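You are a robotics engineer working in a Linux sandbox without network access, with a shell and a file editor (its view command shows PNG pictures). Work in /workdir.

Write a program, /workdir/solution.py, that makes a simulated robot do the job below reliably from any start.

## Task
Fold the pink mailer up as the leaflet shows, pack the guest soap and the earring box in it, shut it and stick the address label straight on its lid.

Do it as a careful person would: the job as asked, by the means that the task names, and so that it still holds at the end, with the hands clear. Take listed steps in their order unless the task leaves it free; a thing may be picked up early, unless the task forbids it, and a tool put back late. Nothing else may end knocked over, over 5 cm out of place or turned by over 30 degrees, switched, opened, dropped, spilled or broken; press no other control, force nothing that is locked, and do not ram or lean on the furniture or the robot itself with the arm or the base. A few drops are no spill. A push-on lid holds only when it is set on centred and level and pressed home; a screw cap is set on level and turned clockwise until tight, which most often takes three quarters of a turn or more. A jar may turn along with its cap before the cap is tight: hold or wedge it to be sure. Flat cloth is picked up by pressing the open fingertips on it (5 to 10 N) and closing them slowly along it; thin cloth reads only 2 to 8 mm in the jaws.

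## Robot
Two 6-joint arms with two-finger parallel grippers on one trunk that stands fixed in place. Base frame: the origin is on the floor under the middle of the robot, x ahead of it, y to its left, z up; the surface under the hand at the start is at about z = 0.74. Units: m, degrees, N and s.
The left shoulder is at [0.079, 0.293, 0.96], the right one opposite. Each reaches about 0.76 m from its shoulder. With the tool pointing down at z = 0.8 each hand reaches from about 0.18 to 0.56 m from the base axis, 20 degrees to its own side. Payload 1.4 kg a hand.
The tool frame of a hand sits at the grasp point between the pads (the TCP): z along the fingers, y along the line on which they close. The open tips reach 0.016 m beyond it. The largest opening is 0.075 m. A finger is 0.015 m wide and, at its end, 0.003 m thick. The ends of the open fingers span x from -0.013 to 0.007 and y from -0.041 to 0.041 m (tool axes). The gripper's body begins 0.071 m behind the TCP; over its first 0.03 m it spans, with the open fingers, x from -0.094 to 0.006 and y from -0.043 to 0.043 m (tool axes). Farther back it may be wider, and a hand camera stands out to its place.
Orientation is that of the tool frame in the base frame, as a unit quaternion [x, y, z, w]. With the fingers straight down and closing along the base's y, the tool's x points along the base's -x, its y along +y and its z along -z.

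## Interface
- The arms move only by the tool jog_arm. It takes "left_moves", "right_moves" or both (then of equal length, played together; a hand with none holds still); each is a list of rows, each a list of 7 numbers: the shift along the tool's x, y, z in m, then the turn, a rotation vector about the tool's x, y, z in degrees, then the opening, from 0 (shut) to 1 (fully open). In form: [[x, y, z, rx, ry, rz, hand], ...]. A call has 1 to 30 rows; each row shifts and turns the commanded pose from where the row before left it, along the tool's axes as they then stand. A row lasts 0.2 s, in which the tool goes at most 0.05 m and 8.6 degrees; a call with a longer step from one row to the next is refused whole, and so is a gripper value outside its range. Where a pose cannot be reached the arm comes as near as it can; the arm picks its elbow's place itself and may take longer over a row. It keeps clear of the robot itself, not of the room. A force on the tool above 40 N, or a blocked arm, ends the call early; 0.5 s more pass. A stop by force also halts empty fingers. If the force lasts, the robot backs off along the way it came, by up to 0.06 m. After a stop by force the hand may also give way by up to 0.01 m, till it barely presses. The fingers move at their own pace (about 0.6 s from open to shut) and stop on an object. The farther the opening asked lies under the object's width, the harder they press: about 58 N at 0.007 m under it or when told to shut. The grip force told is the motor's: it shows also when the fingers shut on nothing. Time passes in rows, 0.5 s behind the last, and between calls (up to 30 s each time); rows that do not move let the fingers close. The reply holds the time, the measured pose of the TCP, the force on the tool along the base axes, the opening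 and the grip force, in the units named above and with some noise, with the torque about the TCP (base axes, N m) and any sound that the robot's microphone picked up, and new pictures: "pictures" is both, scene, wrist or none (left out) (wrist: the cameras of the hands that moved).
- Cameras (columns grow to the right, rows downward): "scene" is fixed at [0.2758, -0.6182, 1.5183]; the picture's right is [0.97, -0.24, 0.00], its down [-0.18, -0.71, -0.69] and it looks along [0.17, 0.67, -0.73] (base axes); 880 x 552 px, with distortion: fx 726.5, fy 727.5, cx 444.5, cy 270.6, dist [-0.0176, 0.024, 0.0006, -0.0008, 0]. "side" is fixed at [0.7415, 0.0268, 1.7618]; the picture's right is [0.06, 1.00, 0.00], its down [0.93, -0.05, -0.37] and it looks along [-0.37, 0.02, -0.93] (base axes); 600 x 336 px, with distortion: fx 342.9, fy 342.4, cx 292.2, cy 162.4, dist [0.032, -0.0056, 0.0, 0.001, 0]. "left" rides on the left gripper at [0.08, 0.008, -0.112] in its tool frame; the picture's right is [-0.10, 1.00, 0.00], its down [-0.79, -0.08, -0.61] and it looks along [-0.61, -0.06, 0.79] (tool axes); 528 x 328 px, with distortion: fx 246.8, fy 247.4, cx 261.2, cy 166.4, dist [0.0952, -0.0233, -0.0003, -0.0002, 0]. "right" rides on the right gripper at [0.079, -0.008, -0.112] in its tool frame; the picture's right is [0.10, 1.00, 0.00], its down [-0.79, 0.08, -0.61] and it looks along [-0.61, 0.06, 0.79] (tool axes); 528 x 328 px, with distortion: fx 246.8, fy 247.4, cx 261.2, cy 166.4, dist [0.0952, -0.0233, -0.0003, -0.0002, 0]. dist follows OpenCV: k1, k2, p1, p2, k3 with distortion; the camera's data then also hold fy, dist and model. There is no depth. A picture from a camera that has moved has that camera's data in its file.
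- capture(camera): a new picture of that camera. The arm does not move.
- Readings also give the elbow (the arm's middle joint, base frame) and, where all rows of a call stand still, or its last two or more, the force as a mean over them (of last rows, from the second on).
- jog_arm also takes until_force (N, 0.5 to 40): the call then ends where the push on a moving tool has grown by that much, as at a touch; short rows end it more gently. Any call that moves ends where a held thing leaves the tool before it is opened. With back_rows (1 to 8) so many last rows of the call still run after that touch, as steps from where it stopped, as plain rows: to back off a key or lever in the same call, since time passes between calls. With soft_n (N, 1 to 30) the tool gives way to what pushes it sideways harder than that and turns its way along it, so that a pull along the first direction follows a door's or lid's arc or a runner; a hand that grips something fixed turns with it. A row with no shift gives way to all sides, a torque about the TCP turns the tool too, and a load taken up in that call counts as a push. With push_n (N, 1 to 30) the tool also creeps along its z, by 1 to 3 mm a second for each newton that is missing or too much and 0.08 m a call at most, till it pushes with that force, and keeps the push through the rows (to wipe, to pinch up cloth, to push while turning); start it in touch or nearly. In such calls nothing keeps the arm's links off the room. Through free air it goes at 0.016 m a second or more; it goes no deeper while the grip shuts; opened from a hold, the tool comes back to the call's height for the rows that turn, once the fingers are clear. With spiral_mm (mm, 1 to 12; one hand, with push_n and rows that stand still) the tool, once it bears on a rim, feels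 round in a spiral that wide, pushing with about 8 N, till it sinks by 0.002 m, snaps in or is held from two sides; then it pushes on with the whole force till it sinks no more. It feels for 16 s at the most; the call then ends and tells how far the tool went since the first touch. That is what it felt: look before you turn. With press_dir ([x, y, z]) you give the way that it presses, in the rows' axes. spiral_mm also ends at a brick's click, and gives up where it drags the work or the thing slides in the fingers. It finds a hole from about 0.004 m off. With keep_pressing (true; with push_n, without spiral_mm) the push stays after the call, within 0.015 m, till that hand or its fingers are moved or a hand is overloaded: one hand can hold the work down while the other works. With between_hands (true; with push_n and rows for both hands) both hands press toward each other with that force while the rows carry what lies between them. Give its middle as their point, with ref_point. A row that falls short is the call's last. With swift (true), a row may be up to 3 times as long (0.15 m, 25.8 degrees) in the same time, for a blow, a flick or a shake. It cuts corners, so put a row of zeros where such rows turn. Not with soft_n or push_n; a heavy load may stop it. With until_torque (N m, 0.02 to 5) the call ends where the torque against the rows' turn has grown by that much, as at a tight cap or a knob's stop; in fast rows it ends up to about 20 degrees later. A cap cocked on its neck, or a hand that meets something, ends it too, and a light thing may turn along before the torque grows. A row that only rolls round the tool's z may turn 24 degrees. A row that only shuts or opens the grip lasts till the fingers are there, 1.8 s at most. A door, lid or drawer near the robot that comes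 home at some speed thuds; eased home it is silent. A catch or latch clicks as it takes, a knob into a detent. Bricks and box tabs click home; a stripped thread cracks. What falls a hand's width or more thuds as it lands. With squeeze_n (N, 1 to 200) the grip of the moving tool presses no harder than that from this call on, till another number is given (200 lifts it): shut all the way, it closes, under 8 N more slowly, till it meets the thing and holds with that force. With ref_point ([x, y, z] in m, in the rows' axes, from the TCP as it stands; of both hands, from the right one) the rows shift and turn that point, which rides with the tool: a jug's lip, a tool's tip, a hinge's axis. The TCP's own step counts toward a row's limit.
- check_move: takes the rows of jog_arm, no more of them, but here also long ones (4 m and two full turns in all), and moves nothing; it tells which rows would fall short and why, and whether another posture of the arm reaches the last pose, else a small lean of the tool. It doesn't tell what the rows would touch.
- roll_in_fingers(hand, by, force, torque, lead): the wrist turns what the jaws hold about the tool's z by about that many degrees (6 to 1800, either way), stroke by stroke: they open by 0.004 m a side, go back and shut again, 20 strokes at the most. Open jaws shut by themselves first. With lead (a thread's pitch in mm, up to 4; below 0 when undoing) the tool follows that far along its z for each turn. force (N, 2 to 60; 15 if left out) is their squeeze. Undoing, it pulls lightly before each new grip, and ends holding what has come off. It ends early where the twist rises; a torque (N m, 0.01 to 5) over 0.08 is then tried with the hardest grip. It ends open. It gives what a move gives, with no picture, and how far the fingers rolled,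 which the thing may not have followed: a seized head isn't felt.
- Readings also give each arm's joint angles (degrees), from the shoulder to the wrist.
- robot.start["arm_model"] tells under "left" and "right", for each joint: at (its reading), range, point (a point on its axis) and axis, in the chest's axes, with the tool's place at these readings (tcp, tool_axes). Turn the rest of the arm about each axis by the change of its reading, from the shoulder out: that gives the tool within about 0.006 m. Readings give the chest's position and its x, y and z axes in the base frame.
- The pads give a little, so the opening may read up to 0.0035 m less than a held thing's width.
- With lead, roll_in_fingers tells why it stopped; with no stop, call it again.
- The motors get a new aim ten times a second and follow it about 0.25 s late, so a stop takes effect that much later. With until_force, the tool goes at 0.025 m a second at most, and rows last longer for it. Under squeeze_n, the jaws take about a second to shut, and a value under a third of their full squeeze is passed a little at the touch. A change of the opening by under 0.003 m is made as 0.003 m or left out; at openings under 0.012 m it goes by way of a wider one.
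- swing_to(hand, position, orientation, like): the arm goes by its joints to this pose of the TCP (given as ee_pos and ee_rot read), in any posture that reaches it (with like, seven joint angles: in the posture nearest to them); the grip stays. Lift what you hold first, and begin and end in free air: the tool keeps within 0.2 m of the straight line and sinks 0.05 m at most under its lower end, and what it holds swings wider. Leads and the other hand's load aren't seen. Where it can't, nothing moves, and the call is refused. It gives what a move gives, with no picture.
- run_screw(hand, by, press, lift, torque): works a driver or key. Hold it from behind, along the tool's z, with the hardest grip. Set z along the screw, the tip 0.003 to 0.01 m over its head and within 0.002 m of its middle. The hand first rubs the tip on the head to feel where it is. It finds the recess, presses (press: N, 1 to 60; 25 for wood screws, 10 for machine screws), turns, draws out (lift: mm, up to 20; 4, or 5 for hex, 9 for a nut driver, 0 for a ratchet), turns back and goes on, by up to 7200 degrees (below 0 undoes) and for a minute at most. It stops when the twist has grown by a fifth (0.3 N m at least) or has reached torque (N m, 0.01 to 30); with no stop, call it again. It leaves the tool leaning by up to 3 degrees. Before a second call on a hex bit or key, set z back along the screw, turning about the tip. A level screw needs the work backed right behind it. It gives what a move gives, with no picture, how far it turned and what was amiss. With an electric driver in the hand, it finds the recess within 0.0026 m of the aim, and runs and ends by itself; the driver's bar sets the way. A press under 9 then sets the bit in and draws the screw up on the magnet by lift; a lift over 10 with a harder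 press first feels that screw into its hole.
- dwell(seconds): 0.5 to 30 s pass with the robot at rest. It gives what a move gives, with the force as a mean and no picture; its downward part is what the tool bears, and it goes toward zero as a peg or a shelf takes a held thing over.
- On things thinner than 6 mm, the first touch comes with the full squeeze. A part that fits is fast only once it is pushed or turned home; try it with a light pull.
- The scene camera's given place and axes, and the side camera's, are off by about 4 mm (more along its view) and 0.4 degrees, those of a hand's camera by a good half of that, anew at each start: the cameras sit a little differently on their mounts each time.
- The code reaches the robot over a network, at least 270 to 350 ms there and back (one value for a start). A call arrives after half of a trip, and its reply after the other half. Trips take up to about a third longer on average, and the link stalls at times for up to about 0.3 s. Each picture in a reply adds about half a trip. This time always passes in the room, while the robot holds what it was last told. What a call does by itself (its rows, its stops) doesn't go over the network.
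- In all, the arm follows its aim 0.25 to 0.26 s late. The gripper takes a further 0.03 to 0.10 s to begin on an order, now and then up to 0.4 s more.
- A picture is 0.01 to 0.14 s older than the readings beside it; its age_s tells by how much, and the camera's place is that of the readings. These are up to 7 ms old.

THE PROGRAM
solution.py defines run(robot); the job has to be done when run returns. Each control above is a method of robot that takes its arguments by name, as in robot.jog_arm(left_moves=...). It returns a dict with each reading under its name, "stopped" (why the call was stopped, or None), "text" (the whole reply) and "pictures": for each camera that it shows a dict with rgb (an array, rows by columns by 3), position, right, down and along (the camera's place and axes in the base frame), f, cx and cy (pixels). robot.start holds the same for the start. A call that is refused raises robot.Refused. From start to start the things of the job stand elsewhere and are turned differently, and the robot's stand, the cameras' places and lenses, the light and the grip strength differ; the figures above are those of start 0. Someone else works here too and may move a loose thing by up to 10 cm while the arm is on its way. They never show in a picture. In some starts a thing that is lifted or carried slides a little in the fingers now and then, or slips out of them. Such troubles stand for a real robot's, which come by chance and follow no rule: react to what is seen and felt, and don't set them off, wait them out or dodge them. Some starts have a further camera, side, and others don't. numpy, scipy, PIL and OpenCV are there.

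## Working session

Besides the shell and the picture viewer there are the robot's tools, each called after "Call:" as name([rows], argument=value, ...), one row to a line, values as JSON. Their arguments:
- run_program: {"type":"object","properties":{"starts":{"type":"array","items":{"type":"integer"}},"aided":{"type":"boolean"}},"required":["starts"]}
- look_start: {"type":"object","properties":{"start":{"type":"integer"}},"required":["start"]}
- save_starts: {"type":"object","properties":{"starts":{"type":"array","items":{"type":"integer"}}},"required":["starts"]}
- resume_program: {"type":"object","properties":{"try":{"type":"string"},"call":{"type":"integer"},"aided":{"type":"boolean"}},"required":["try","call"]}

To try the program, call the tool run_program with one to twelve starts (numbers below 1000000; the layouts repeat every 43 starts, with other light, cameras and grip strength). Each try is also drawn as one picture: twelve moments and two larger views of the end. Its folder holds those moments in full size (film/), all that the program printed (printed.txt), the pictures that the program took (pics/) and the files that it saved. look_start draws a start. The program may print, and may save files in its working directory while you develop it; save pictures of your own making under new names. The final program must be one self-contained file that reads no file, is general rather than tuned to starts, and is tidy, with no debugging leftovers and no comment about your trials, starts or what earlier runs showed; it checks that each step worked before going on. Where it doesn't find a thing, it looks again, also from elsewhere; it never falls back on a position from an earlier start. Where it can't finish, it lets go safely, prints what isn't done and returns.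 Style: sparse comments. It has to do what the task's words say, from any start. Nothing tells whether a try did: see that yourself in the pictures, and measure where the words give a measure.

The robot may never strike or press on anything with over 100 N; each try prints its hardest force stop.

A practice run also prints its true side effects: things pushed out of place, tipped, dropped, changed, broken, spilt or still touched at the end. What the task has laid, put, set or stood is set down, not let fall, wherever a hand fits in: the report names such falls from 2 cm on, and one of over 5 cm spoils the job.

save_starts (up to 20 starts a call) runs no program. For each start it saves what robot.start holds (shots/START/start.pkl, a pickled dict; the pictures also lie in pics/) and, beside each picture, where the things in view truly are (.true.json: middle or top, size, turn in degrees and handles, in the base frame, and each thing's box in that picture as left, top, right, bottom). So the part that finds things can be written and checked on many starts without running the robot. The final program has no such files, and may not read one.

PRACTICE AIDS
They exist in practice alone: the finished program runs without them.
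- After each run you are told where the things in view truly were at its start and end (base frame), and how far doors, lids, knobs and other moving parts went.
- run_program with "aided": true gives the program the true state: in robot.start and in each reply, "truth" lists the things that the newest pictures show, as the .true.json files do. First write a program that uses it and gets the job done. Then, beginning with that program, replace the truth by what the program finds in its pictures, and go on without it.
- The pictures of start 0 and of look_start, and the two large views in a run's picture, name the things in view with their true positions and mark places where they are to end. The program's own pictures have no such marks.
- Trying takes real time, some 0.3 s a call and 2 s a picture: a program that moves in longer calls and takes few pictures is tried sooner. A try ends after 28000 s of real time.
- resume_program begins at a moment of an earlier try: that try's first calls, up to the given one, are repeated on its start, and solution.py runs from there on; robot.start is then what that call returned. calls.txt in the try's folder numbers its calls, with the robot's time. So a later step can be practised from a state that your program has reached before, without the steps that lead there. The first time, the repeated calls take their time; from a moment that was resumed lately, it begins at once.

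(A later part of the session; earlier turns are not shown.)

```bash
cd /workdir; cat dev/core.py
```

```text
import re

import cv2
import numpy as np
from scipy.ndimage import map_coordinates
from scipy.spatial.transform import Rotation

# Lengths are in mm and angles in degrees. The mailer's frame has its origin on the table under
# the middle of the base, X to the right and Y toward the lid.
HANDS = ("left", "right")
OTHER = {"left": "right", "right": "left"}
SIDE = {"left": -1, "right": 1}
TABLE = 740.0
X, Y, Z = np.eye(3)
OPEN = 75.0
CARD = 3.0


class Trouble(Exception):
    pass


class Unreachable(Trouble):
    pass


class Blocked(Trouble):
    pass


def vec(*v):
    return np.array(v, float)


def unit(v):
    return np.asarray(v, float) / np.linalg.norm(v)


def sin(a):
    return np.sin(np.radians(a))


def cos(a):
    return np.cos(np.radians(a))


def wrap(a, period=360.0):
    return (a + period / 2) % period - period / 2


def rot(v):
    return cv2.Rodrigues(np.radians(np.asarray(v, float)))[0]


def rotvec(R):
    return np.degrees(cv2.Rodrigues(R)[0].ravel())


def pose(p=(0, 0, 0), R=None):
    T = np.eye(4)
    T[:3, 3] = p
    if R is not None:
        T[:3, :3] = R
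    return T


def inv(T):
    return pose(-T[:3, :3].T @ T[:3, 3], T[:3, :3].T)


def at(T, P):
    return np.asarray(P, float) @ T[:3, :3].T + T[:3, 3]


def about(point, v):
    R = rot(v)
    return pose(point - R @ point, R)


def nudge(x):
    return pose(x[:3], rot(x[3:]))


def offset(T):
    return np.r_[T[:3, 3], rotvec(T[:3, :3])]


def blend(A, B, s):
    R = A[:3, :3] @ rot(s * rotvec(A[:3, :3].T @ B[:3, :3]))
    return pose(A[:3, 3] + s * (B[:3, 3] - A[:3, 3]), R)


def flat_pose(x, y, yaw):
    return pose((x, y, TABLE), rot((0, 0, yaw)))


def yaw_of(T):
    return np.degrees(np.arctan2(T[1, 0], T[0, 0]))


def carried(T):
    """Turns a small shift and turn in T's frame into the same motion in T's parent frame."""
    R = T[:3, :3]
    A = np.zeros((6, 6))
    A[:3, :3] = A[3:, 3:] = R
    A[:3, 3:] = np.cross(T[:3, 3], R.T).T * np.pi / 180
    return A


# ---------------------------------------------------------------- the blank

def make_panels():
    def mirrored(half):
        return half + [(-x, y) for x, y in half[::-1] if x]

    def strip(a, b, ya, yb):
        return [(a, -ya), (b, -yb), (b, yb), (a, ya)]

    panels = {
        "base": (None, None, None, strip(-93.3, 93.3, 51.5, 51.5)),
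        "front": ("base", (0, -51.5), -X, mirrored(
            [(0, -102), (7, -105), (10, -112), (90, -112), (90, -51.5)])),
        "back": ("base", (0, 51.5), X, mirrored([(90, 51.5), (90, 112.4)])),
        "lid": ("back", (0, 112.4), X, mirrored([(82.1, 112.4), (82.1, 212.1)])),
        "tuck": ("lid", (0, 212.1), X, mirrored([(79, 212.1), (79, 250), (74, 262), (62, 267)])),
    }
    ear = [(90, 54), (135, 54), (139, 58), (139, 94), (114, 109), (90, 110)]
    wing = [(82.1, 113), (100, 118), (120, 133), (135, 158), (135, 188), (82.1, 205)]
    for hand, s in SIDE.items():
        for name, parent, x, shape in (
                ("front ear", "front", 90, [(a, -b) for a, b in ear[::-1]]),
                ("back ear", "back", 90, ear),
                ("wing", "lid", 82.1, wing),
                ("wall", "base", 93.3, strip(93.3, 154.3, 52, 52)),
                ("top", hand + " wall", 154.3, strip(154.3, 161.1, 50, 50)),
                ("inner", hand + " top", 161.1, strip(161.1, 221, 48, 46))):
            panels[f"{hand} {name}"] = (parent, (s * x, 0), -s * Y, [(s * a, b) for a, b in shape[::s]])
    return panels


PANELS = make_panels()


def panel_poses(angles):
    T = {}
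    for name, (parent, point, axis, _) in PANELS.items():
        if parent is None:
            T[name] = np.eye(4)
        else:
            T[name] = T[parent] @ about(vec(*point, CARD / 2), axis * angles.get(name, 0.0))
    return T


def panel_rim(shape, step=4.0, trim=3.0):
    P = np.c_[shape, np.full(len(shape), CARD)]
    rim = []
    for a, b in zip(P, np.roll(P, -1, 0)):
        t = unit(b - a)
        rim += [(a + t * s, t, np.cross(t, Z)) for s in np.arange(trim, np.linalg.norm(b - a) - trim + 1, step)]
    return np.array(rim)


def blank_outline():
    shapes = [np.array(panel[3], np.float32) for panel in PANELS.values()]
    rim, owner = [], []
    for name, panel in PANELS.items():
        for point in panel_rim(panel[3]):
            if all(cv2.pointPolygonTest(s, tuple((point[0] + 5 * point[2])[:2]), False) < 0 for s in shapes):
                rim.append(point)
                owner.append(name)
    return np.array(rim), np.array(owner)


OUTLINE, OWNER = blank_outline()

# Silhouette of an open finger (tool frame): its outer edge, then the far edge of its inner face.
FINGER_EDGES = ([(7, 55.3, -38), (7, 49.3, -24), (7, 43.9, -10), (7, 41.7, 4), (7, 40.5, 10)],
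                [(-7.8, 37.5, 12), (-18.2, 37.5, 0), (-27, 37.5, -14), (-37.5, 37.5, -30)])
FINGER_END = (5.4, 38.7, 16)
TIP = vec(-1, 0, 16)


# ---------------------------------------------------------------- pictures

class View:
    def __init__(self, picture):
        self.rgb = np.ascontiguousarray(picture["rgb"])
        axes = np.stack([picture["right"], picture["down"], picture["along"]], 1)
        self.T = pose(1000 * np.asarray(picture["position"]), Rotation.from_matrix(axes).as_matrix())
        self.focal = vec(picture["f"], picture.get("fy", picture["f"]))
        self.centre = vec(picture["cx"], picture["cy"])
        self.dist = list(picture.get("dist", [0.0] * 5))
        self.log = np.log(cv2.GaussianBlur(self.rgb.astype(np.float32), (0, 0), 0.7) + 12)
        self.light = self.log.mean(2)
        self.pink = self.log[..., 2] - self.log[..., 1]
        self.dark = np.percentile(self.light, 80) - 0.65

    def pixels(self, P):
        """Projects points given in the camera's frame."""
        z = np.maximum(P[..., 2], 1e-3)
        x, y = P[..., 0] / z, P[..., 1] / z
        k1, k2, p1, p2, k3 = self.dist
        r2 = np.minimum(x * x + y * y, 2.2)
        g = 1 + r2 * (k1 + r2 * (k2 + r2 * k3))
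        u = np.stack([x * g + 2 * p1 * x * y + p2 * (r2 + 2 * x * x),
                      y * g + 2 * p2 * x * y + p1 * (r2 + 2 * y * y)], -1)
        return np.clip(u * self.focal + self.centre, -1e4, 1e4)

    def project(self, P):
        return self.pixels(at(inv(self.T), P))

    def sample(self, image, u):
        return map_coordinates(image, [u[..., 1], u[..., 0]], order=1, cval=np.nan)

    def from_above(self, image, grid):
        u = self.project(grid).astype(np.float32)
        return cv2.remap(image, u[..., 0], u[..., 1], cv2.INTER_LINEAR, borderValue=(np.nan,) * 4)

    def edges(self, T, rim, reach, fingers=False):
        """Seeks the edge across each rim point (place, tangent, outward). T leads to the camera's frame."""
        Q = at(T, rim[:, 0])
        u = self.pixels(Q)
        n = (self.pixels(at(T, rim[:, 0] + rim[:, 1])) - u)[:, ::-1] * (1, -1)
        n *= np.sign(((self.pixels(at(T, rim[:, 0] + rim[:, 2])) - u) * n).sum(1))[:, None]
        n /= np.linalg.norm(n, axis=1)[:, None] + 1e-9
        s = np.arange(-reach - 2, reach + 2.01, 0.5)
        line = u[:, None] + n[:, None] * s[:, None]
        light = self.sample(self.light, line)
        if fingers:
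            level = np.exp(light)
            drop = (level[:, 8:] - level[:, :-8]) / 250 * (light[:, :-8] < self.dark)
        else:
            pink = self.sample(self.pink, line)
            drop = (pink[:, :-8] - pink[:, 8:]) * (np.minimum(light[:, :-8], light[:, 8:]) > self.dark)
        drop = np.nan_to_num(drop)
        peak = drop.max(1)
        near = abs(np.arange(drop.shape[1]) - drop.argmax(1)[:, None]) < 7
        w = np.clip(drop - 0.6 * peak[:, None], 0, None) * near
        miss = w @ s[4:-4] / (w.sum(1) + 1e-9)
        slope = np.stack([((self.pixels(at(nudge(e * 0.05), Q)) - u) * n).sum(1) / 0.05 for e in np.eye(6)], 1)
        return miss, slope, (peak > 0.17) & (abs(miss) < reach - 0.6)

    def fit(self, T, rim, reaches, spread, fingers=False):
        """Refines T. Returns it, its information matrix in the camera's frame and the points that agree."""
        prior = np.diag(1 / np.asarray(spread, float) ** 2) if np.ndim(spread) == 1 else spread
        T0 = T
        for reach in reaches:
            miss, slope, found = self.edges(T, rim, reach, fingers)
            gone = offset(T @ inv(T0))
            x = np.zeros(6)
            for _ in range(6):
                w = found / (1 + ((miss - slope @ x) / max(reach / 5, 0.5)) ** 2) / max(reach / 4, 1) ** 2
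                info = slope.T @ (slope * w[:, None])
                x = np.linalg.solve(info + prior, slope.T @ (w * miss) - prior @ gone)
            T = nudge(x) @ T
        return T, info, found & (abs(miss - slope @ x) < 1.2)


def finger_rim():
    rim = []
    for edge, outward in zip(FINGER_EDGES, (Y, -Y)):
        edge = np.array(edge, float)
        for a, b in zip(edge[:-1], edge[1:]):
            rim += [(a + s * (b - a), unit(b - a), outward) for s in (0.2, 0.5, 0.8)]
    rim = np.array(rim + [(FINGER_END, Y, Z)] * 3)
    return np.concatenate([rim, rim * (1, -1, 1)])


FINGERS = finger_rim()


# ---------------------------------------------------------------- arms

class Arm:
    JOINTS = [0, 1, 3, 4, 5, 6]
    STIFFNESS = vec(270, 400, 300, 17, 14, 9)

    def __init__(self, model, chest):
        pick = lambda key: np.array(model[key], float)[self.JOINTS]
        self.home, self.limits = pick("at"), pick("range")
        self.points = at(chest, 1000 * pick("point"))
        self.axes = np.array([chest[:3, :3] @ unit(a) for a in pick("axis")])
        axes = Rotation.from_matrix(np.array(model["tool_axes"]).T).as_matrix()
        self.tool = chest @ pose(1000 * np.array(model["tcp"]), axes)
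        self.error = np.zeros(6)
        self.mount = np.eye(4)

    def chain(self, q):
        T, points, axes = np.eye(4), [], []
        for p, a, turn in zip(self.points, self.axes, q - self.home):
            points.append(at(T, p))
            axes.append(T[:3, :3] @ a)
            T = T @ about(p, a * turn)
        return T @ self.tool, np.array(points), np.array(axes)

    def forward(self, q):
        return self.chain(q)[0]

    def guess(self, T):
        wrist = at(T, (-43, 0, -167))[:2] - self.points[0, :2]
        heading = np.degrees(np.arctan2(wrist[1], wrist[0]))
        roll = wrap(np.degrees(np.arctan2(-T[1, 0], -T[0, 0])) - heading)
        sense = np.sign(self.axes[0, 2])
        return vec(sense * heading, 35, 80, 50, 90, -sense * np.clip(roll, -110, 110))

    def solve(self, T, near=None):
        for q in ([] if near is None else [near]) + [self.guess(T)]:
            for _ in range(30):
                C, points, axes = self.chain(q)
                e = np.r_[T[:3, 3] - C[:3, 3], 3 * rotvec(T[:3, :3] @ C[:3, :3].T)]
                if e @ e < 0.003:
                    return q
                J = np.c_[np.radians(np.cross(axes, C[:3, 3] - points)), 3 * axes].T
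                dq = np.linalg.solve(J.T @ J + 0.002 * np.eye(6), J.T @ e)
                q = np.clip(q + dq * min(1, 25 / abs(dq).max()), self.limits[:, 0] - 6, self.limits[:, 1] + 6)
        raise Unreachable("a pose is out of reach")

    def joints_for(self, T, near=None, margin=0.5):
        """The joint readings at which the tool truly is at T."""
        q = self.solve(T, near) - self.error
        if (q < self.limits[:, 0] + margin).any() or (q > self.limits[:, 1] - margin).any():
            raise Unreachable("a pose lies beyond a joint's range")
        return q

    def strain(self, q, force, tip):
        """How far the soft joints' aim has to lead for the tool's tip to push with that force."""
        T, points, axes = self.chain(q + self.error)
        return np.degrees(np.cross(axes, at(T, tip) - points) @ force / 1000 / self.STIFFNESS)

    def truly(self, q, reading):
        return self.forward(q + self.error) @ inv(self.forward(q)) @ reading


class Calibration:
    """Finds each arm's joint errors and camera seat from its pictures of the blank and of its own fingers."""

    def __init__(self, arms):
        self.arms = arms
        self.seat = {h: (np.diag([1 / 2.3 ** 2] * 3 + [1 / 0.3 ** 2] * 3), np.zeros(6)) for h in HANDS}
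        self.sights, self.places, self.priors = [], [], []

    def new_place(self, M, spread):
        self.places.append(M)
        self.priors.append((M, 1 / np.asarray(spread, float) ** 2))

    def add_fingers(self, hand, view, reading):
        T0 = inv(view.T) @ reading
        T, info, good = view.fit(T0, FINGERS, (9, 5, 3), [2.3] * 3 + [0.3] * 3, fingers=True)
        if good.sum() > 20:
            H, b = self.seat[hand]
            self.seat[hand] = (H + info / 8, b + info / 8 @ offset(T0 @ inv(T)))

    def add(self, hand, q, given, T, info):
        floor = carried(pose((0, 0, 130)))
        floor = floor @ np.diag([0.6 ** 2] * 3 + [0.2 ** 2] * 3) @ floor.T
        weight = np.linalg.inv(np.linalg.inv(info / 6 + 1e-6 * np.eye(6)) + floor)
        self.sights.append((hand, q, given, T, weight, len(self.places) - 1))

    def solve(self):
        size = 25 + 3 * len(self.places)
        for turn_no in range(4):
            H, b = np.zeros((size, size)), np.zeros(size)
            for k, hand in enumerate(HANDS):
                arm, (seat, pull) = self.arms[hand], self.seat[hand]
                joints, mount = slice(12 * k, 12 * k + 6), slice(12 * k + 6, 12 * k + 12)
                H[joints, joints] = np.diag(1 / vec(1, 2, 2.5, 3, 3, 3) ** 2)
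                b[joints] = -H[joints, joints] @ arm.error
                H[mount, mount] = seat
                b[mount] = pull - seat @ offset(arm.mount)
            H[24, 24] = 1 / 1.5 ** 2
            b[24] = (TABLE - self.places[0][2, 3]) * H[24, 24]
            for i, (M, (M0, weight)) in enumerate(zip(self.places, self.priors)):
                place = slice(25 + 3 * i, 28 + 3 * i)
                H[place, place] = np.diag(weight)
                b[place] = weight * offset(inv(M) @ M0)[[0, 1, 5]]
            self.misfit = []
            for hand, q, given, T, weight, i in self.sights:
                arm, k = self.arms[hand], HANDS.index(hand)
                C = arm.truly(q, given) @ arm.mount
                _, points, axes = arm.chain(q + arm.error)
                local = carried(inv(C))
                J = np.zeros((6, size))
                J[:, 12 * k:12 * k + 6] = local @ np.c_[np.radians(np.cross(points, axes)), axes].T
                J[:, 12 * k + 6:12 * k + 12] = np.eye(6)
                J[:, [25 + 3 * i, 26 + 3 * i, 27 + 3 * i, 24]] = -carried(inv(C) @ self.places[i])[:, [0, 1, 5, 2]]
                e = offset(inv(C) @ self.places[i] @ inv(T))
                self.misfit.append(e @ weight @ e)
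                if turn_no > 1:
                    weight = weight / (1 + self.misfit[-1] / 25)
                H += J.T @ weight @ J
                b += J.T @ weight @ e
            x = np.linalg.solve(H, b)
            for k, hand in enumerate(HANDS):
                self.arms[hand].error = self.arms[hand].error + x[12 * k:12 * k + 6]
                self.arms[hand].mount = self.arms[hand].mount @ nudge(x[12 * k + 6:12 * k + 12])
            for i, (dx, dy, turn) in enumerate(x[25:].reshape(-1, 3)):
                self.places[i] = self.places[i] @ nudge(vec(dx, dy, x[24], 0, 0, turn))
        self.covariance = np.linalg.inv(H)
        return self.places[-1]


def table_grid(centre, half, cell, height):
    x = np.arange(-half, half + cell / 2, cell)
    gx, gy = np.meshgrid(centre[0] + x, centre[1] + x)
    return np.stack([gx, gy, np.full_like(gx, TABLE + height)], -1)


def card_evidence(view, grid):
    """Per cell of the grid: +1 on pink card, -1 on anything else that is lit, 0 where hidden or unseen."""
    red = view.log[..., 0] - view.log[..., 1]
    card = (view.pink > -0.07) & (red > 0.13)
    image = np.where(view.light > view.dark, np.where(card, 1, -1), 0).astype(np.float32)
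    return np.nan_to_num(view.from_above(image, grid))


def match_blank(evidence, grid, yaws):
    cell = grid[0, 1, 0] - grid[0, 0, 0]
    half = int(300 / cell)
    padded = np.pad(evidence, half).astype(np.float32)
    best = (-np.inf,)
    for yaw in yaws:
        mask = np.zeros((2 * half + 1,) * 2, np.uint8)
        R = rot((0, 0, yaw))[:2, :2]
        for panel in PANELS.values():
            corners = np.array(panel[3]) @ R.T / cell + half
            cv2.fillPoly(mask, [np.round(16 * corners).astype(np.int32)], 1, shift=4)
        ring = cv2.dilate(mask, np.ones((int(40 / cell) | 1,) * 2, np.uint8))
        score = cv2.matchTemplate(padded, 2.0 * mask.astype(np.float32) - ring, cv2.TM_CCORR) / ring.sum()
        j, i = np.unravel_index(score.argmax(), score.shape)
        if score[j, i] > best[0]:
            best = (score[j, i], flat_pose(*grid[j, i, :2], yaw))
    return best


# ---------------------------------------------------------------- moving

def facing(point, body):
    """Tool axes with the fingers along point and the gripper's body, opposite its camera, toward body."""
    z = unit(point)
    x = unit(z * (z @ body) - body)
    return np.c_[x, np.cross(z, x), z]


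def leaning(*tilts):
    """The fingers' direction: down, tilted by each (direction, angle)."""
    return unit(sum((np.asarray(d) * sin(a) / cos(a) for d, a in tilts), -Z))


def finger_tip(R, side, gap, x=-1.0):
    """The end of the inner face of the finger that lies toward side."""
    return vec(x, np.sign(R[:, 1] @ side) * gap / 2, 16)


def placed(M, p, R, tip=TIP):
    return M @ pose(np.asarray(p, float) - R @ tip, R)


class Rig:
    def __init__(self, robot):
        self.robot = robot
        self.reply = robot.start
        axes = Rotation.from_matrix(np.array(self.reply["chest axes"]).T).as_matrix()
        chest = pose(1000 * np.array(self.reply["chest position"]), axes)
        self.arms = {h: Arm(self.reply["arm_model"][h], chest) for h in HANDS}
        self.aim = {h: self.reading(h) for h in HANDS}
        self.gap = {h: OPEN for h in HANDS}
        self.adrift = set()

    def reading(self, hand):
        return pose(1000 * np.array(self.reply[hand + "_ee_pos"]),
                    Rotation.from_quat(self.reply[hand + "_ee_rot"]).as_matrix())

    def joints(self, hand):
        return np.array(self.reply[hand + "_joint angles"], float)[Arm.JOINTS]

    def width(self, hand):
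        return 1000 * self.reply[hand + "_width"]

    def tool(self, hand):
        return self.arms[hand].truly(self.joints(hand), self.reading(hand))

    def command(self, hand, T, force=(0, 0, 0), tip=TIP):
        arm = self.arms[hand]
        q = arm.joints_for(T, self.joints(hand))
        return arm.forward(q + arm.strain(q, force, tip))

    def reaches(self, hand, *poses):
        try:
            return all(self.arms[hand].joints_for(T, margin=3) is not None for T in poses)
        except Unreachable:
            return False

    def eased(self, hand, T, most=40):
        """T, with the fingers leaning away from the shoulder as far as is needed to reach it."""
        tip = at(T, TIP)
        outward = unit((tip - self.arms[hand].points[0]) * (1, 1, 0))
        for lean in range(0, most + 1, 4):
            leant = about(tip, np.cross(outward, Z) * lean) @ T
            if self.reaches(hand, leant):
                return leant
        raise Unreachable("a place is out of reach")

    def play(self, paths, gaps=None, rest=0, pictures="none", **options):
        """Runs rows of commanded poses. Returns False if a held thing left the fingers on the way."""
        gaps = gaps or {}
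        paths = {h: list(paths.get(h) or [self.aim[h]]) for h in HANDS if h in paths or h in gaps}
        count = max(len(p) for p in [*paths.values(), *map(np.atleast_1d, gaps.values())]) + rest
        pad = lambda items: list(items) + [items[-1]] * (count - len(items))
        paths = {h: pad(p) for h, p in paths.items()}
        gaps = {h: pad(np.atleast_1d(gaps.get(h, self.gap[h]))) for h in paths}
        done, kept = 0, True
        while done < count:
            part, rows = {}, {}
            for h, path in paths.items():
                part[h] = [self.aim[h]]
                for T in path[done:done + 30]:
                    d = offset(inv(part[h][-1]) @ T)
                    share = min(1, 49 / (np.linalg.norm(d[:3]) + 1e-9), 8.5 / (np.linalg.norm(d[3:]) + 1e-9))
                    part[h].append(part[h][-1] @ nudge(share * d))
                steps = [offset(inv(a) @ b) / (1000, 1000, 1000, 1, 1, 1) for a, b in zip(part[h], part[h][1:])]
                rows[h + "_moves"] = [[*map(float, s), float(np.clip(g / OPEN, 0, 1))]
                                      for s, g in zip(steps, gaps[h][done:])]
            row = min(count - done, 30)
            self.reply = self.robot.jog_arm(**rows, pictures=pictures if done + row == count else "none", **options)
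            why = self.reply["stopped"] or "".join(str(v) for k, v in self.reply.items() if "out of reach" in k)
            named = re.search(r"row (\d+)", why)
            row = min(row, int(named.group(1))) if named else row
            done += row
            for h in paths:
                self.gap[h] = gaps[h][done - 1]
                self.aim[h] = self.reading(h) if why else part[h][row]
            if why:
                self.adrift |= set(HANDS)
                kept = False
                if "left the tool" not in why:
                    raise Blocked(why)
        return kept

    def settle(self):
        """After a stop the commanded pose is known only roughly; a swing in free air sets it anew."""
        for hand in sorted(self.adrift):
            T = self.aim[hand]
            try:
                self.reply = self.robot.swing_to(
                    hand=hand, position=list(T[:3, 3] / 1000), like=list(self.reply[hand + "_joint angles"]),
                    orientation=list(Rotation.from_matrix(T[:3, :3]).as_quat()))
            except self.robot.Refused:
                continue
            self.adrift.discard(hand)

    def line(self, hand, commands, step=35.0, turn=8.0, start=None):
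        path, last = [], self.aim[hand] if start is None else start
        for T in commands:
            d = offset(inv(last) @ T)
            n = max(1, int(np.ceil(max(np.linalg.norm(d[:3]) / step, np.linalg.norm(d[3:]) / turn) - 1e-6)))
            path += [blend(last, T, (i + 1) / n) for i in range(n)]
            last = T
        return path

    def route(self, hand, poses, step=35.0, turn=8.0, start=None):
        return self.line(hand, [self.command(hand, T) for T in poses], step, turn, start)

    def move(self, hand, poses, gap=None, step=35.0, **options):
        return self.play({hand: self.route(hand, poses, step)}, None if gap is None else {hand: gap}, **options)

    def swing(self, hand, T, start=None):
        """Rows to T on which the tool goes straight and the wrist rolls the way that its range allows."""
        arm = self.arms[hand]
        start = self.aim[hand] if start is None else start
        a, b = arm.solve(start, self.joints(hand)), arm.joints_for(T)
        end = arm.forward(b)
        for n in range(1, 80):
            d = offset(inv(start) @ end)
            if n < max(np.linalg.norm(d[:3]) / 45, np.linalg.norm(d[3:]) / 8.3):
                continue
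            path = [start] + [arm.forward(a + (b - a) * (i + 1) / n) for i in range(n)]
            for i, P in enumerate(path[1:]):
                P[2, 3] = max(P[2, 3], start[2, 3] + (end[2, 3] - start[2, 3]) * (i + 1) / n - 3)
            steps = np.array([offset(inv(p) @ q) for p, q in zip(path, path[1:])])
            if np.linalg.norm(steps[:, :3], axis=1).max() < 48 and np.linalg.norm(steps[:, 3:], axis=1).max() < 8.5:
                return path[1:]
        raise Unreachable("no way to a pose")

    def rise(self, hand, height, step=30.0):
        lack = height - at(self.tool(hand), TIP)[2]
        return self.route(hand, [self.eased(hand, pose(Z * lack) @ self.tool(hand))], step) if lack > 8 else []

    def cross(self, hand, T, height, step=30.0, start=None):
        """Rows across at a clear height and down to T."""
        above = self.eased(hand, pose(Z * max(0, height - at(T, TIP)[2])) @ T)
        path = self.swing(hand, above, start)
        return path if np.allclose(above, T) else path + self.route(hand, [T], step, start=path[-1])

    def view(self, camera):
        picture = self.reply.get("pictures", {}).get(camera)
        return View(picture if picture is not None else self.robot.capture(camera=camera)["pictures"][camera])

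    def camera(self, hand, view):
        return self.arms[hand].truly(self.joints(hand), view.T) @ self.arms[hand].mount
```

```bash
cd /workdir; cat dev/job.py
```

```text
from core import *


def flat_rim(angles):
    T = panel_poses(angles)
    return OUTLINE[[T[name][2, 2] > 0.9999 for name in OWNER]]


class Stroke:
    """Rows for one hand, laid out in the mailer's frame as the path of one fingertip."""

    def __init__(self, rig, hand, R, side=(0, 0, 0), gap=0.0):
        self.rig, self.hand = rig, hand
        self.finger = np.sign(np.round(R[:, 1] @ side, 3))
        self.p, self.R, self.gap, self.force = None, R, gap, np.zeros(3)
        self.path, self.gaps, self.forces = [], [], []
        self.floor = 0.0

    def tip(self, R, gap):
        return vec(np.clip(-1 - 30 * R[2, 0], -5, 4.5), self.finger * gap / 2, 16)

    def pose(self, p, R, gap):
        return placed(self.rig.M, p + self.floor * Z, R, self.tip(R, gap))

    def add(self, rows):
        self.path += rows
        self.gaps += [self.gap] * len(rows)
        self.forces += [self.force] * len(rows)
        return self

    def arrive(self, p, height=90, step=25.0):
        gap, self.gap, self.p = self.gap, self.rig.gap[self.hand], np.asarray(p, float)
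        self.add(self.rig.rise(self.hand, TABLE + height, step))
        self.gap = gap
        start = self.path[-1] if self.path else None
        return self.add(self.rig.cross(self.hand, self.pose(p, self.R, gap), TABLE + height, step, start))

    def to(self, p=None, R=None, gap=None, force=(0, 0, 0), step=12.0, rows=1):
        p = self.p if p is None else np.asarray(p, float)
        R, gap = self.R if R is None else R, self.gap if gap is None else gap
        p0, R0, gap0, force0, turn = self.p, self.R, self.gap, self.force, rotvec(R @ self.R.T)
        sizes = np.linalg.norm(p - p0) / step, np.linalg.norm(turn) / 7, abs(gap - gap0) / 20, rows
        arm = self.rig.arms[self.hand]
        bend = arm.joints_for(self.pose(p, R, gap)) - arm.joints_for(self.pose(p0, R0, gap0))
        count = int(np.ceil(max(*sizes, abs(bend[:4]).max() / max(4, step / 3)) - 1e-6))
        for s in np.arange(1, count + 1) / count:
            self.p, self.R = p0 + s * (p - p0), rot(s * turn) @ R0
            self.gap, self.force = gap0 + s * (gap - gap0), force0 + s * (force - force0)
            T = self.rig.command(self.hand, self.pose(self.p, self.R, self.gap),
                                 self.rig.M[:3, :3] @ self.force, self.tip(self.R, self.gap))
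            self.add(self.rig.line(self.hand, [T], 45, 8.4, self.path[-1] if self.path else None))
        return self

    def reached(self):
        return at(inv(self.rig.M) @ self.rig.tool(self.hand), self.tip(self.R, self.gap)) - self.floor * Z

    def touched(self, height):
        """Takes heights from here on from the surface that the fingertip presses on."""
        error = self.reached()[2] - height
        self.floor, self.p = self.floor + error, self.p - error * Z

    def stay(self):
        """Goes on from where the fingertip now is."""
        self.p = self.reached() * (1, 1, 0) + self.p * Z

    def by(self, d, **how):
        return self.to(self.p + d, **how)

    def wait(self, rows):
        return self.to(force=self.force, rows=rows)


class Crease:
    """A crease of the flat blank, and the upright plane in which its flap is folded."""

    def __init__(self, origin, inward, length):
        self.origin, self.inward, self.length = vec(*origin, 0), inward, length

    def point(self, u, z):
        return self.origin + u * self.inward + z * Z

    def along(self, angle):
        return Z * sin(angle) - self.inward * cos(angle)

    def arc(self, angle, radius):
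        return self.origin + Z * CARD / 2 + radius * self.along(angle)

    def tilted(self, R, tilt):
        return rot(np.cross(self.inward, Z) * tilt) @ R


def upright(body, lean):
    return facing(leaning((body, lean)), body)


class Job(Rig):
    def __init__(self, robot):
        super().__init__(robot)
        self.calibration = Calibration(self.arms)
        self.angles = {}
        self.M = None

    def find_blank(self):
        view = self.view("scene")
        grid = table_grid((430, 0), 400, 8, CARD)
        _, M = match_blank(card_evidence(view, grid), grid, range(0, 360, 6))
        T, _, _ = view.fit(inv(view.T) @ M, OUTLINE, (12, 7, 4, 3), [30] * 3 + [2] * 3)
        M = view.T @ T
        ray = M[:3, 3] - view.T[:3, 3]
        self.M = flat_pose(*(M[:3, 3] + ray * (TABLE - M[2, 3]) / ray[2] / 2)[:2], yaw_of(M))
        self.calibration.new_place(self.M, (7, 7, 0.6))

    def sight(self, hand, rough=False):
        """Adds a hand's picture of the flat parts of the blank to the calibration."""
        view = self.view(hand)
        given = view.T
        if self.width(hand) > OPEN - 1:
            self.calibration.add_fingers(hand, view, self.reading(hand))
        view.T, M, rim = self.camera(hand, view), self.M, flat_rim(self.angles)
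        if rough:
            grid = table_grid(M[:2, 3], 330, 5, CARD)
            _, M = match_blank(card_evidence(view, grid), grid, yaw_of(M) + np.arange(-12, 13, 3))
        reaches = (22, 14, 8, 5, 3, 3) if rough else (12, 7, 4, 3)
        T, info, good = view.fit(inv(view.T) @ M, rim, reaches, [25] * 3 + [5] * 3)
        if good.sum() > 40:
            self.calibration.add(hand, self.joints(hand), given, T, info)

    def calibrate(self):
        for k, (p, lean, body) in enumerate((
                ((170, -40, 170), [], (-0.8, 0.6)),
                ((175, 40, 110), [(-X, 15)], (-1, -0.4)),
                ((120, -110, 110), [(-X, 30)], (0, 1)),
                ((175, -20, 100), [(Y, 30)], (-1, 0.1)))):
            paths = {}
            for h, s in SIDE.items():
                flip = vec(s, 1, 1)
                R = facing(leaning(*lean) * flip, vec(*body, 0) * flip)
                paths[h] = self.cross(h, self.eased(h, placed(flat_pose(*self.M[:2, 3], -90), p * flip, R)), TABLE + 100)
            self.play(paths, rest=1, pictures="wrist")
            for h in HANDS:
                self.sight(h, rough=k == 0)
            self.M = self.calibration.solve()

    def locate(self):
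        pass

    def run(self, *strokes, **options):
        paths = {s.hand: s.path for s in strokes}
        gaps = {s.hand: [self.gap[s.hand]] + s.gaps for s in strokes}
        for s in strokes:
            s.path, s.gaps, s.forces = [], [], []
        return self.play(paths, gaps, **options)

    def here(self, hand):
        """A stroke that begins where the hand is."""
        T = inv(self.M) @ self.tool(hand)
        stroke = Stroke(self, hand, T[:3, :3], gap=self.gap[hand])
        stroke.p = stroke.reached()
        return stroke

    def pin(self, hand, p, force=9, height=90, lean=25, tilt=8, heading=0, above=14):
        """Shut fingers, leaning away from the other hand, that press on the card."""
        inward = -SIDE[hand] * X
        R = facing(leaning((inward, lean), (Y, tilt)), inward * cos(heading) + Y * sin(heading))
        R = self.M[:3, :3].T @ self.eased(hand, placed(self.M, (*p, CARD), R))[:3, :3]
        stroke = Stroke(self, hand, R).arrive((*p, above), height)
        return stroke.to((*p, CARD), step=6).to(force=-Z * force, rows=2)

    def aside(self, hand, height=100):
        s, square = SIDE[hand], inv(self.M) @ flat_pose(*self.M[:2, 3], -90)
        T = self.eased(hand, placed(self.M @ square, (s * 210, -40, 140), upright(unit((-s, 1, 0)), 10)))
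        return Stroke(self, hand, self.M[:3, :3].T @ T[:3, :3], gap=OPEN).arrive(at(square, (s * 210, -40, 140)), height)

    def clear(self):
        for hand in HANDS:
            rise = TABLE + 110 - at(self.tool(hand), TIP)[2]
            if rise > 8:
                self.move(hand, [self.eased(hand, pose(Z * rise) @ self.tool(hand))])
        self.run(*map(self.aside, HANDS), pictures="wrist")
        self.settle()

    def stance(self, hand, crease, body, lean, *keys):
        """Tool axes for work on a crease: leaning along it no more than it takes to reach the keys (u, z, tilt)."""
        for lean in range(lean, 40, 3):
            R = upright(body, lean)
            if self.reaches(hand, *(placed(self.M, crease.point(u, z), crease.tilted(R, tilt)) for u, z, tilt in keys)):
                return R
        raise Unreachable("a flap is out of reach")

    def catch(self, hand, crease, R, pin, push=6):
        """Sets one fingertip on the table and lets it slide up against a flat flap's cut edge."""
        length = crease.length
        stroke = Stroke(self, hand, crease.tilted(R, 4), -crease.inward, OPEN)
        stroke.arrive(crease.point(-length - 6, 10), 70).to(crease.point(-length - 6, -2), force=-7 * Z, step=5)
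        self.run(stroke.wait(1))
        stroke.touched(0)
        stroke.to(crease.point(-length, 0), force=push * crease.inward - 7 * Z, rows=2)
        stroke.to(force=push * crease.inward - Z, rows=5)
        self.brace(pin, stroke)
        return stroke

    def brace(self, pin, stroke, share=0.6):
        """Lets the pinning hand lean against the stroke's push, row by row."""
        for force in stroke.forces[len(pin.path):]:
            pin.to(force=pin.force * Z - share * force * (1, 1, 0), rows=1, step=200)

    def carry(self, stroke, pin, crease, R, keys):
        """Takes a flap through the keys: angle, radius less its length, tilt, opening, thrust along it, push across it."""
        for angle, short, tilt, gap, thrust, push in keys:
            force = push * crease.along(angle + 90) - thrust * crease.along(angle)
            stroke.to(crease.arc(angle, crease.length - short) - Z, crease.tilted(R, tilt), gap, force, step=18)
        self.brace(pin, stroke)

    def let_up(self, stroke, pin, crease):
        for angle in range(155, 60, -20):
            stroke.to(crease.arc(angle, crease.length - 8), step=20)
        stroke.to(crease.arc(70, crease.length + 25), step=20)
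        self.brace(pin, stroke)
        self.run(stroke, pin, pictures="wrist")

    def fold_back_ear(self, hand, thrust=10):
        s = SIDE[hand]
        crease = Crease((s * 90, 76), -s * X, 49)
        R = self.stance(hand, crease, Y, 3, (30, 50, 0), (60, 5, 20))
        pin = self.pin(OTHER[hand], (-s * 46, 82), 20, lean=30)
        self.run(pin, self.aside(hand), pictures="wrist")
        self.locate()
        pin.stay()
        if self.angles.get(hand + " back ear", 0) < 12:
            stroke = self.catch(hand, crease, R, pin)
            self.carry(stroke, pin, crease, R, [(angle, 0, 4, OPEN, share * thrust, 1)
                                                for angle, share in ((8, 0.8), (20, 1), (35, 1), (50, 0.8))])
            self.carry(stroke, pin, crease, R, ((68, 0, 6, 55, 5, 2), (88, 4, 12, 35, 3, 2)))
        else:
            stroke = Stroke(self, hand, crease.tilted(R, 20), -crease.inward, 35).arrive(crease.point(-58, 4), 70)
            self.carry(stroke, pin, crease, R, [(angle, short, 20, 35, 0, 1) for angle, short in ((4, 4), (20, 7), (45, 10), (68, 10), (88, 10))])
        self.run(stroke, pin, pictures="wrist")
        self.carry(stroke, pin, crease, R, [(angle, 10, 20, 25, 0, push) for angle, push in ((108, 2), (130, 3), (150, 3), (172, 9))])
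        self.run(stroke, pin, pictures="wrist")
        self.let_up(stroke, pin, crease)

    def fold_front(self, hand, thrust=11):
        s = SIDE[hand]
        whole, R = Crease((s * 55, 51.5), Y, 163.5), upright(-s * X, 10)
        pin = self.pin(OTHER[hand], (-s * 5, 76), 20, lean=32, tilt=-10, heading=60)
        self.run(pin, self.aside(hand), pictures="wrist")
        self.locate()
        pin.stay()
        stroke = self.catch(hand, whole, R, pin)
        self.carry(stroke, pin, whole, R, [(angle, 0, 4, OPEN, share * thrust, 1) for angle, share in
                                           ((3, 0.8), (8, 1), (14, 1), (21, 0.9), (28, 0.7), (35, 0.6))])
        self.run(stroke, pin, pictures="wrist")
        stroke.to(whole.arc(30, 166), step=20).to(whole.arc(20, 176), step=20)
        crease, R = Crease((s * 32, -51.5), Y, 60.5), upright(-s * X, 28)
        stroke.to(crease.point(-72, 10), crease.tilted(R, 22), 45, step=15).to(crease.point(-44, 10))
        self.brace(pin, stroke)
        self.run(stroke, pin, pictures="wrist")
        pin = self.pin(OTHER[hand], (-s * 12, 21), 22, 35, lean=35, tilt=-6, heading=45, above=24)
        self.run(pin, pictures="wrist")
        pin.stay()
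        push = 3
        for angle in (35, 55, 72, 90, 108, 126, 144, 160, 172):
            self.carry(stroke, pin, crease, R, [(angle, 10, 21, max(25, 52 - angle / 3), 0, push)])
            self.run(stroke, pin, pictures="wrist" if angle in (90, 172) else "none")
            self.locate()
            pin.stay()
            push = np.clip(push + 0.5 + 0.3 * (stroke.p - stroke.reached()) @ crease.along(angle + 90), 2, 22)
            self.robot.say("   lag", stroke.p - stroke.reached(), "push", round(push, 1))
        self.run(stroke.to(force=-Z * (push + 10), rows=2))
        self.let_up(stroke, pin, crease)

    def lift_side(self, hand, thrust=6):
        s = SIDE[hand]
        crease = Crease((s * 157.7, 24), -s * X, 63.3)
        R = self.stance(hand, crease, Y, 0, (20, 60, 0))
        pin = self.pin(OTHER[hand], (-s * 50, 20), 15)
        self.run(pin, self.aside(hand), pictures="wrist")
        self.locate()
        pin.stay()
        stroke = self.catch(hand, crease, R, pin)
        self.carry(stroke, pin, crease, R, [(angle, 0, 4, OPEN, thrust * (1 - angle / 150), 1) for angle in (8, 18, 30, 44, 58, 70)])
        self.run(stroke, pin, pictures="wrist")
        stroke.to(crease.arc(70, crease.length + 20), rows=2)
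        self.brace(pin, stroke)
        self.run(stroke, pin, pictures="wrist")

    def fold_front_ear(self, hand):
        s = SIDE[hand]
        self.run(self.pin(OTHER[hand], (-s * 48, 20), 20, lean=27, above=22), self.aside(hand), pictures="wrist")
        self.locate()
        lean = max(0.0, 58 * cos(self.angles.get("front", 88)))
        key = lambda x, y, z, tilt, gap: ((s * x, y, z), rot(X * tilt) @ upright(-s * X, 28), gap)
        way = [key(126, -85 - lean, 16, 18, 0), key(134, -56, 16, 18, 0), key(130, -36, 17, 18, 0),
               key(118, -22, 22, 14, 42 + lean), key(97, -16, 26, 6, 42 + lean / 2), key(75, -22, 28, 0, 35),
               key(62, -34, 28, 0, 22)]
        stroke = Stroke(self, hand, way[0][1], Y).arrive(way[0][0])
        for k in way[1:]:
            stroke.to(*k)
        self.run(stroke.to(*key(58, -48, 28, 0, 4)).wait(1), pictures="wrist")
        for p, R, gap in way[:2:-1]:
            stroke.to(p, R, gap + 3, step=18)
        self.run(stroke.by(Z * 65, step=30), pictures="wrist")

    def take_back_ear(self, hand, angle, spot, lean):
        """Pinches a back ear at a spot (along the wall, off the wall) while the back wall stands at that angle."""
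        p = at(panel_poses({"back": angle})["back"], (SIDE[hand] * 88.5, 51.5 + spot[0], spot[1]))
        while lean < 20 and not self.reaches(hand, placed(self.M, p + 40 * Z, upright(Y, lean))):
            lean += 2
        stroke = Stroke(self, hand, upright(Y, lean), gap=36).arrive(p, 115)
        self.run(stroke.to(gap=0).wait(1), squeeze_n=200, pictures="wrist")
        return stroke, lean

    def turn_back(self, stroke, by):
        T = about(vec(0, 51.5, CARD / 2), X * by / 10)
        for _ in range(10):
            stroke.to(at(T, stroke.p), T[:3, :3] @ stroke.R, force=-3 * Z)

    def raise_back(self, hand):
        """Turns the back wall up by its ears, hand over hand; this hand ends holding it down."""
        first, lean = self.take_back_ear(OTHER[hand], 0, (34, 31), 0)
        angle = 56 - lean
        self.turn_back(first, angle)
        self.run(first, pictures="wrist")
        self.locate()
        second, _ = self.take_back_ear(hand, angle, (38, 27), 4)
        self.run(first.to(gap=36).wait(1).by(-45 * first.R[:, 2], step=25), pictures="wrist")
        self.turn_back(second, 91 - angle)
        self.run(second.to(force=-14 * Z, rows=2), self.aside(OTHER[hand]), pictures="wrist")
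        return second

    def roll_side(self, hand):
        """Scoops a side flap up, turns its inner wall over the ears and pinches its tab into the slot."""
        s = SIDE[hand]
        crease, R = Crease((s * 93.3, -2), -s * X, 61), upright(Y, 33)
        stroke = Stroke(self, hand, crease.tilted(R, 42), crease.inward).arrive(crease.point(-140, 8), 70)
        self.run(stroke, pictures="wrist")
        for u, z, tilt, gap in ((-118, 9, 42, 0), (-100, 20, 42, 0), (-82, 38, 42, 30), (-62, 57, 42, 58),
                                (-35, 74, 42, 66), (-5, 82, 42, 70), (22, 80, 42, 70), (42, 72, 40, 66)):
            stroke.to(crease.point(u, z), crease.tilted(R, tilt), gap)
        self.run(stroke, pictures="wrist")
        for u, z, tilt, gap in ((52, 55, 24, 61), (49, 36, 10, 54), (40, 22, 2, 44), (31, 14, 0, 35)):
            stroke.to(crease.point(u, z), crease.tilted(R, tilt), gap)
        self.run(stroke, pictures="wrist", squeeze_n=200)
        self.run(stroke.to(crease.point(4, 14), gap=0, rows=4).wait(2), pictures="wrist")
        return stroke

    def let_go(self, stroke, gap=30):
        self.run(stroke.to(gap=gap / 2).wait(1), pictures="wrist")
        self.run(stroke.to(gap=gap).by(-70 * stroke.R[:, 2], step=25), pictures="wrist")

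    def slide(self, way, force=7):
        """Two fingertips press on the blank and take it through the places in way."""
        moves = [inv(self.M) @ M for M in way]
        across = self.M[:3, :3].T @ rot(-Z * yaw_of(moves[-1]) / 2) @ -Y
        strokes = []
        for hand, s in SIDE.items():
            p = s * 88 * across + Z * CARD
            tips = [at(M, p) for M in way]
            far = max(tips, key=lambda t: np.linalg.norm((t - self.arms[hand].points[0])[:2]))
            R = facing(leaning((-s * across, 22)), -s * across)
            R = self.M[:3, :3].T @ self.eased(hand, pose(far + Z * 30, self.M[:3, :3] @ R))[:3, :3]
            strokes.append(Stroke(self, hand, R).arrive(p + Z * 12).to(p - Z * 3, force=-3 * Z, step=6).wait(1))
        self.run(*strokes)
        for stroke in strokes:
            stroke.touched(CARD)
            p, R = stroke.p * (1, 1, 0) + Z * CARD, stroke.R
            for T in moves:
                lead = 0.5 * force * unit(at(T, p) - stroke.p * (1, 1, 0) - Z * CARD + 1e-6)
                stroke.to(at(T, p), rot(Z * yaw_of(T) / 2) @ R, force=lead - force * Z, step=40)
        self.run(*strokes)
        for _ in range(2):
            lags = [(stroke.p - stroke.reached()) * (1, 1, 0) for stroke in strokes]
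            if max(map(np.linalg.norm, lags)) > 6:
                self.run(*(stroke.to(force=stroke.force + np.clip(0.3 * lag, -3, 3), rows=2)
                           for stroke, lag in zip(strokes, lags)))
        for stroke in strokes:
            stroke.to(stroke.reached() * (1, 1, 0) + Z * CARD, force=-force * Z, rows=2).to(rows=2).by(Z * 30, step=15)
        self.run(*strokes)
        self.M = way[-1]

    def bring(self, goal):
        for _ in range(6):
            turn = wrap(yaw_of(goal) - yaw_of(self.M))
            shift = goal[:3, 3] - self.M[:3, 3]
            if abs(turn) < 7 and np.linalg.norm(shift[:2]) < 20:
                return
            parts = max(1, np.ceil(abs(turn) / 68))
            count = int(max(abs(turn) / parts / 5, np.linalg.norm(shift) / 12, 2))
            self.slide([pose(self.M[:3, 3] + s * shift, rot(Z * s * turn / parts) @ self.M[:3, :3])
                        for s in np.arange(1, count + 1) / count])
            self.run(*map(self.aside, HANDS), pictures="wrist")
            self.locate()
```

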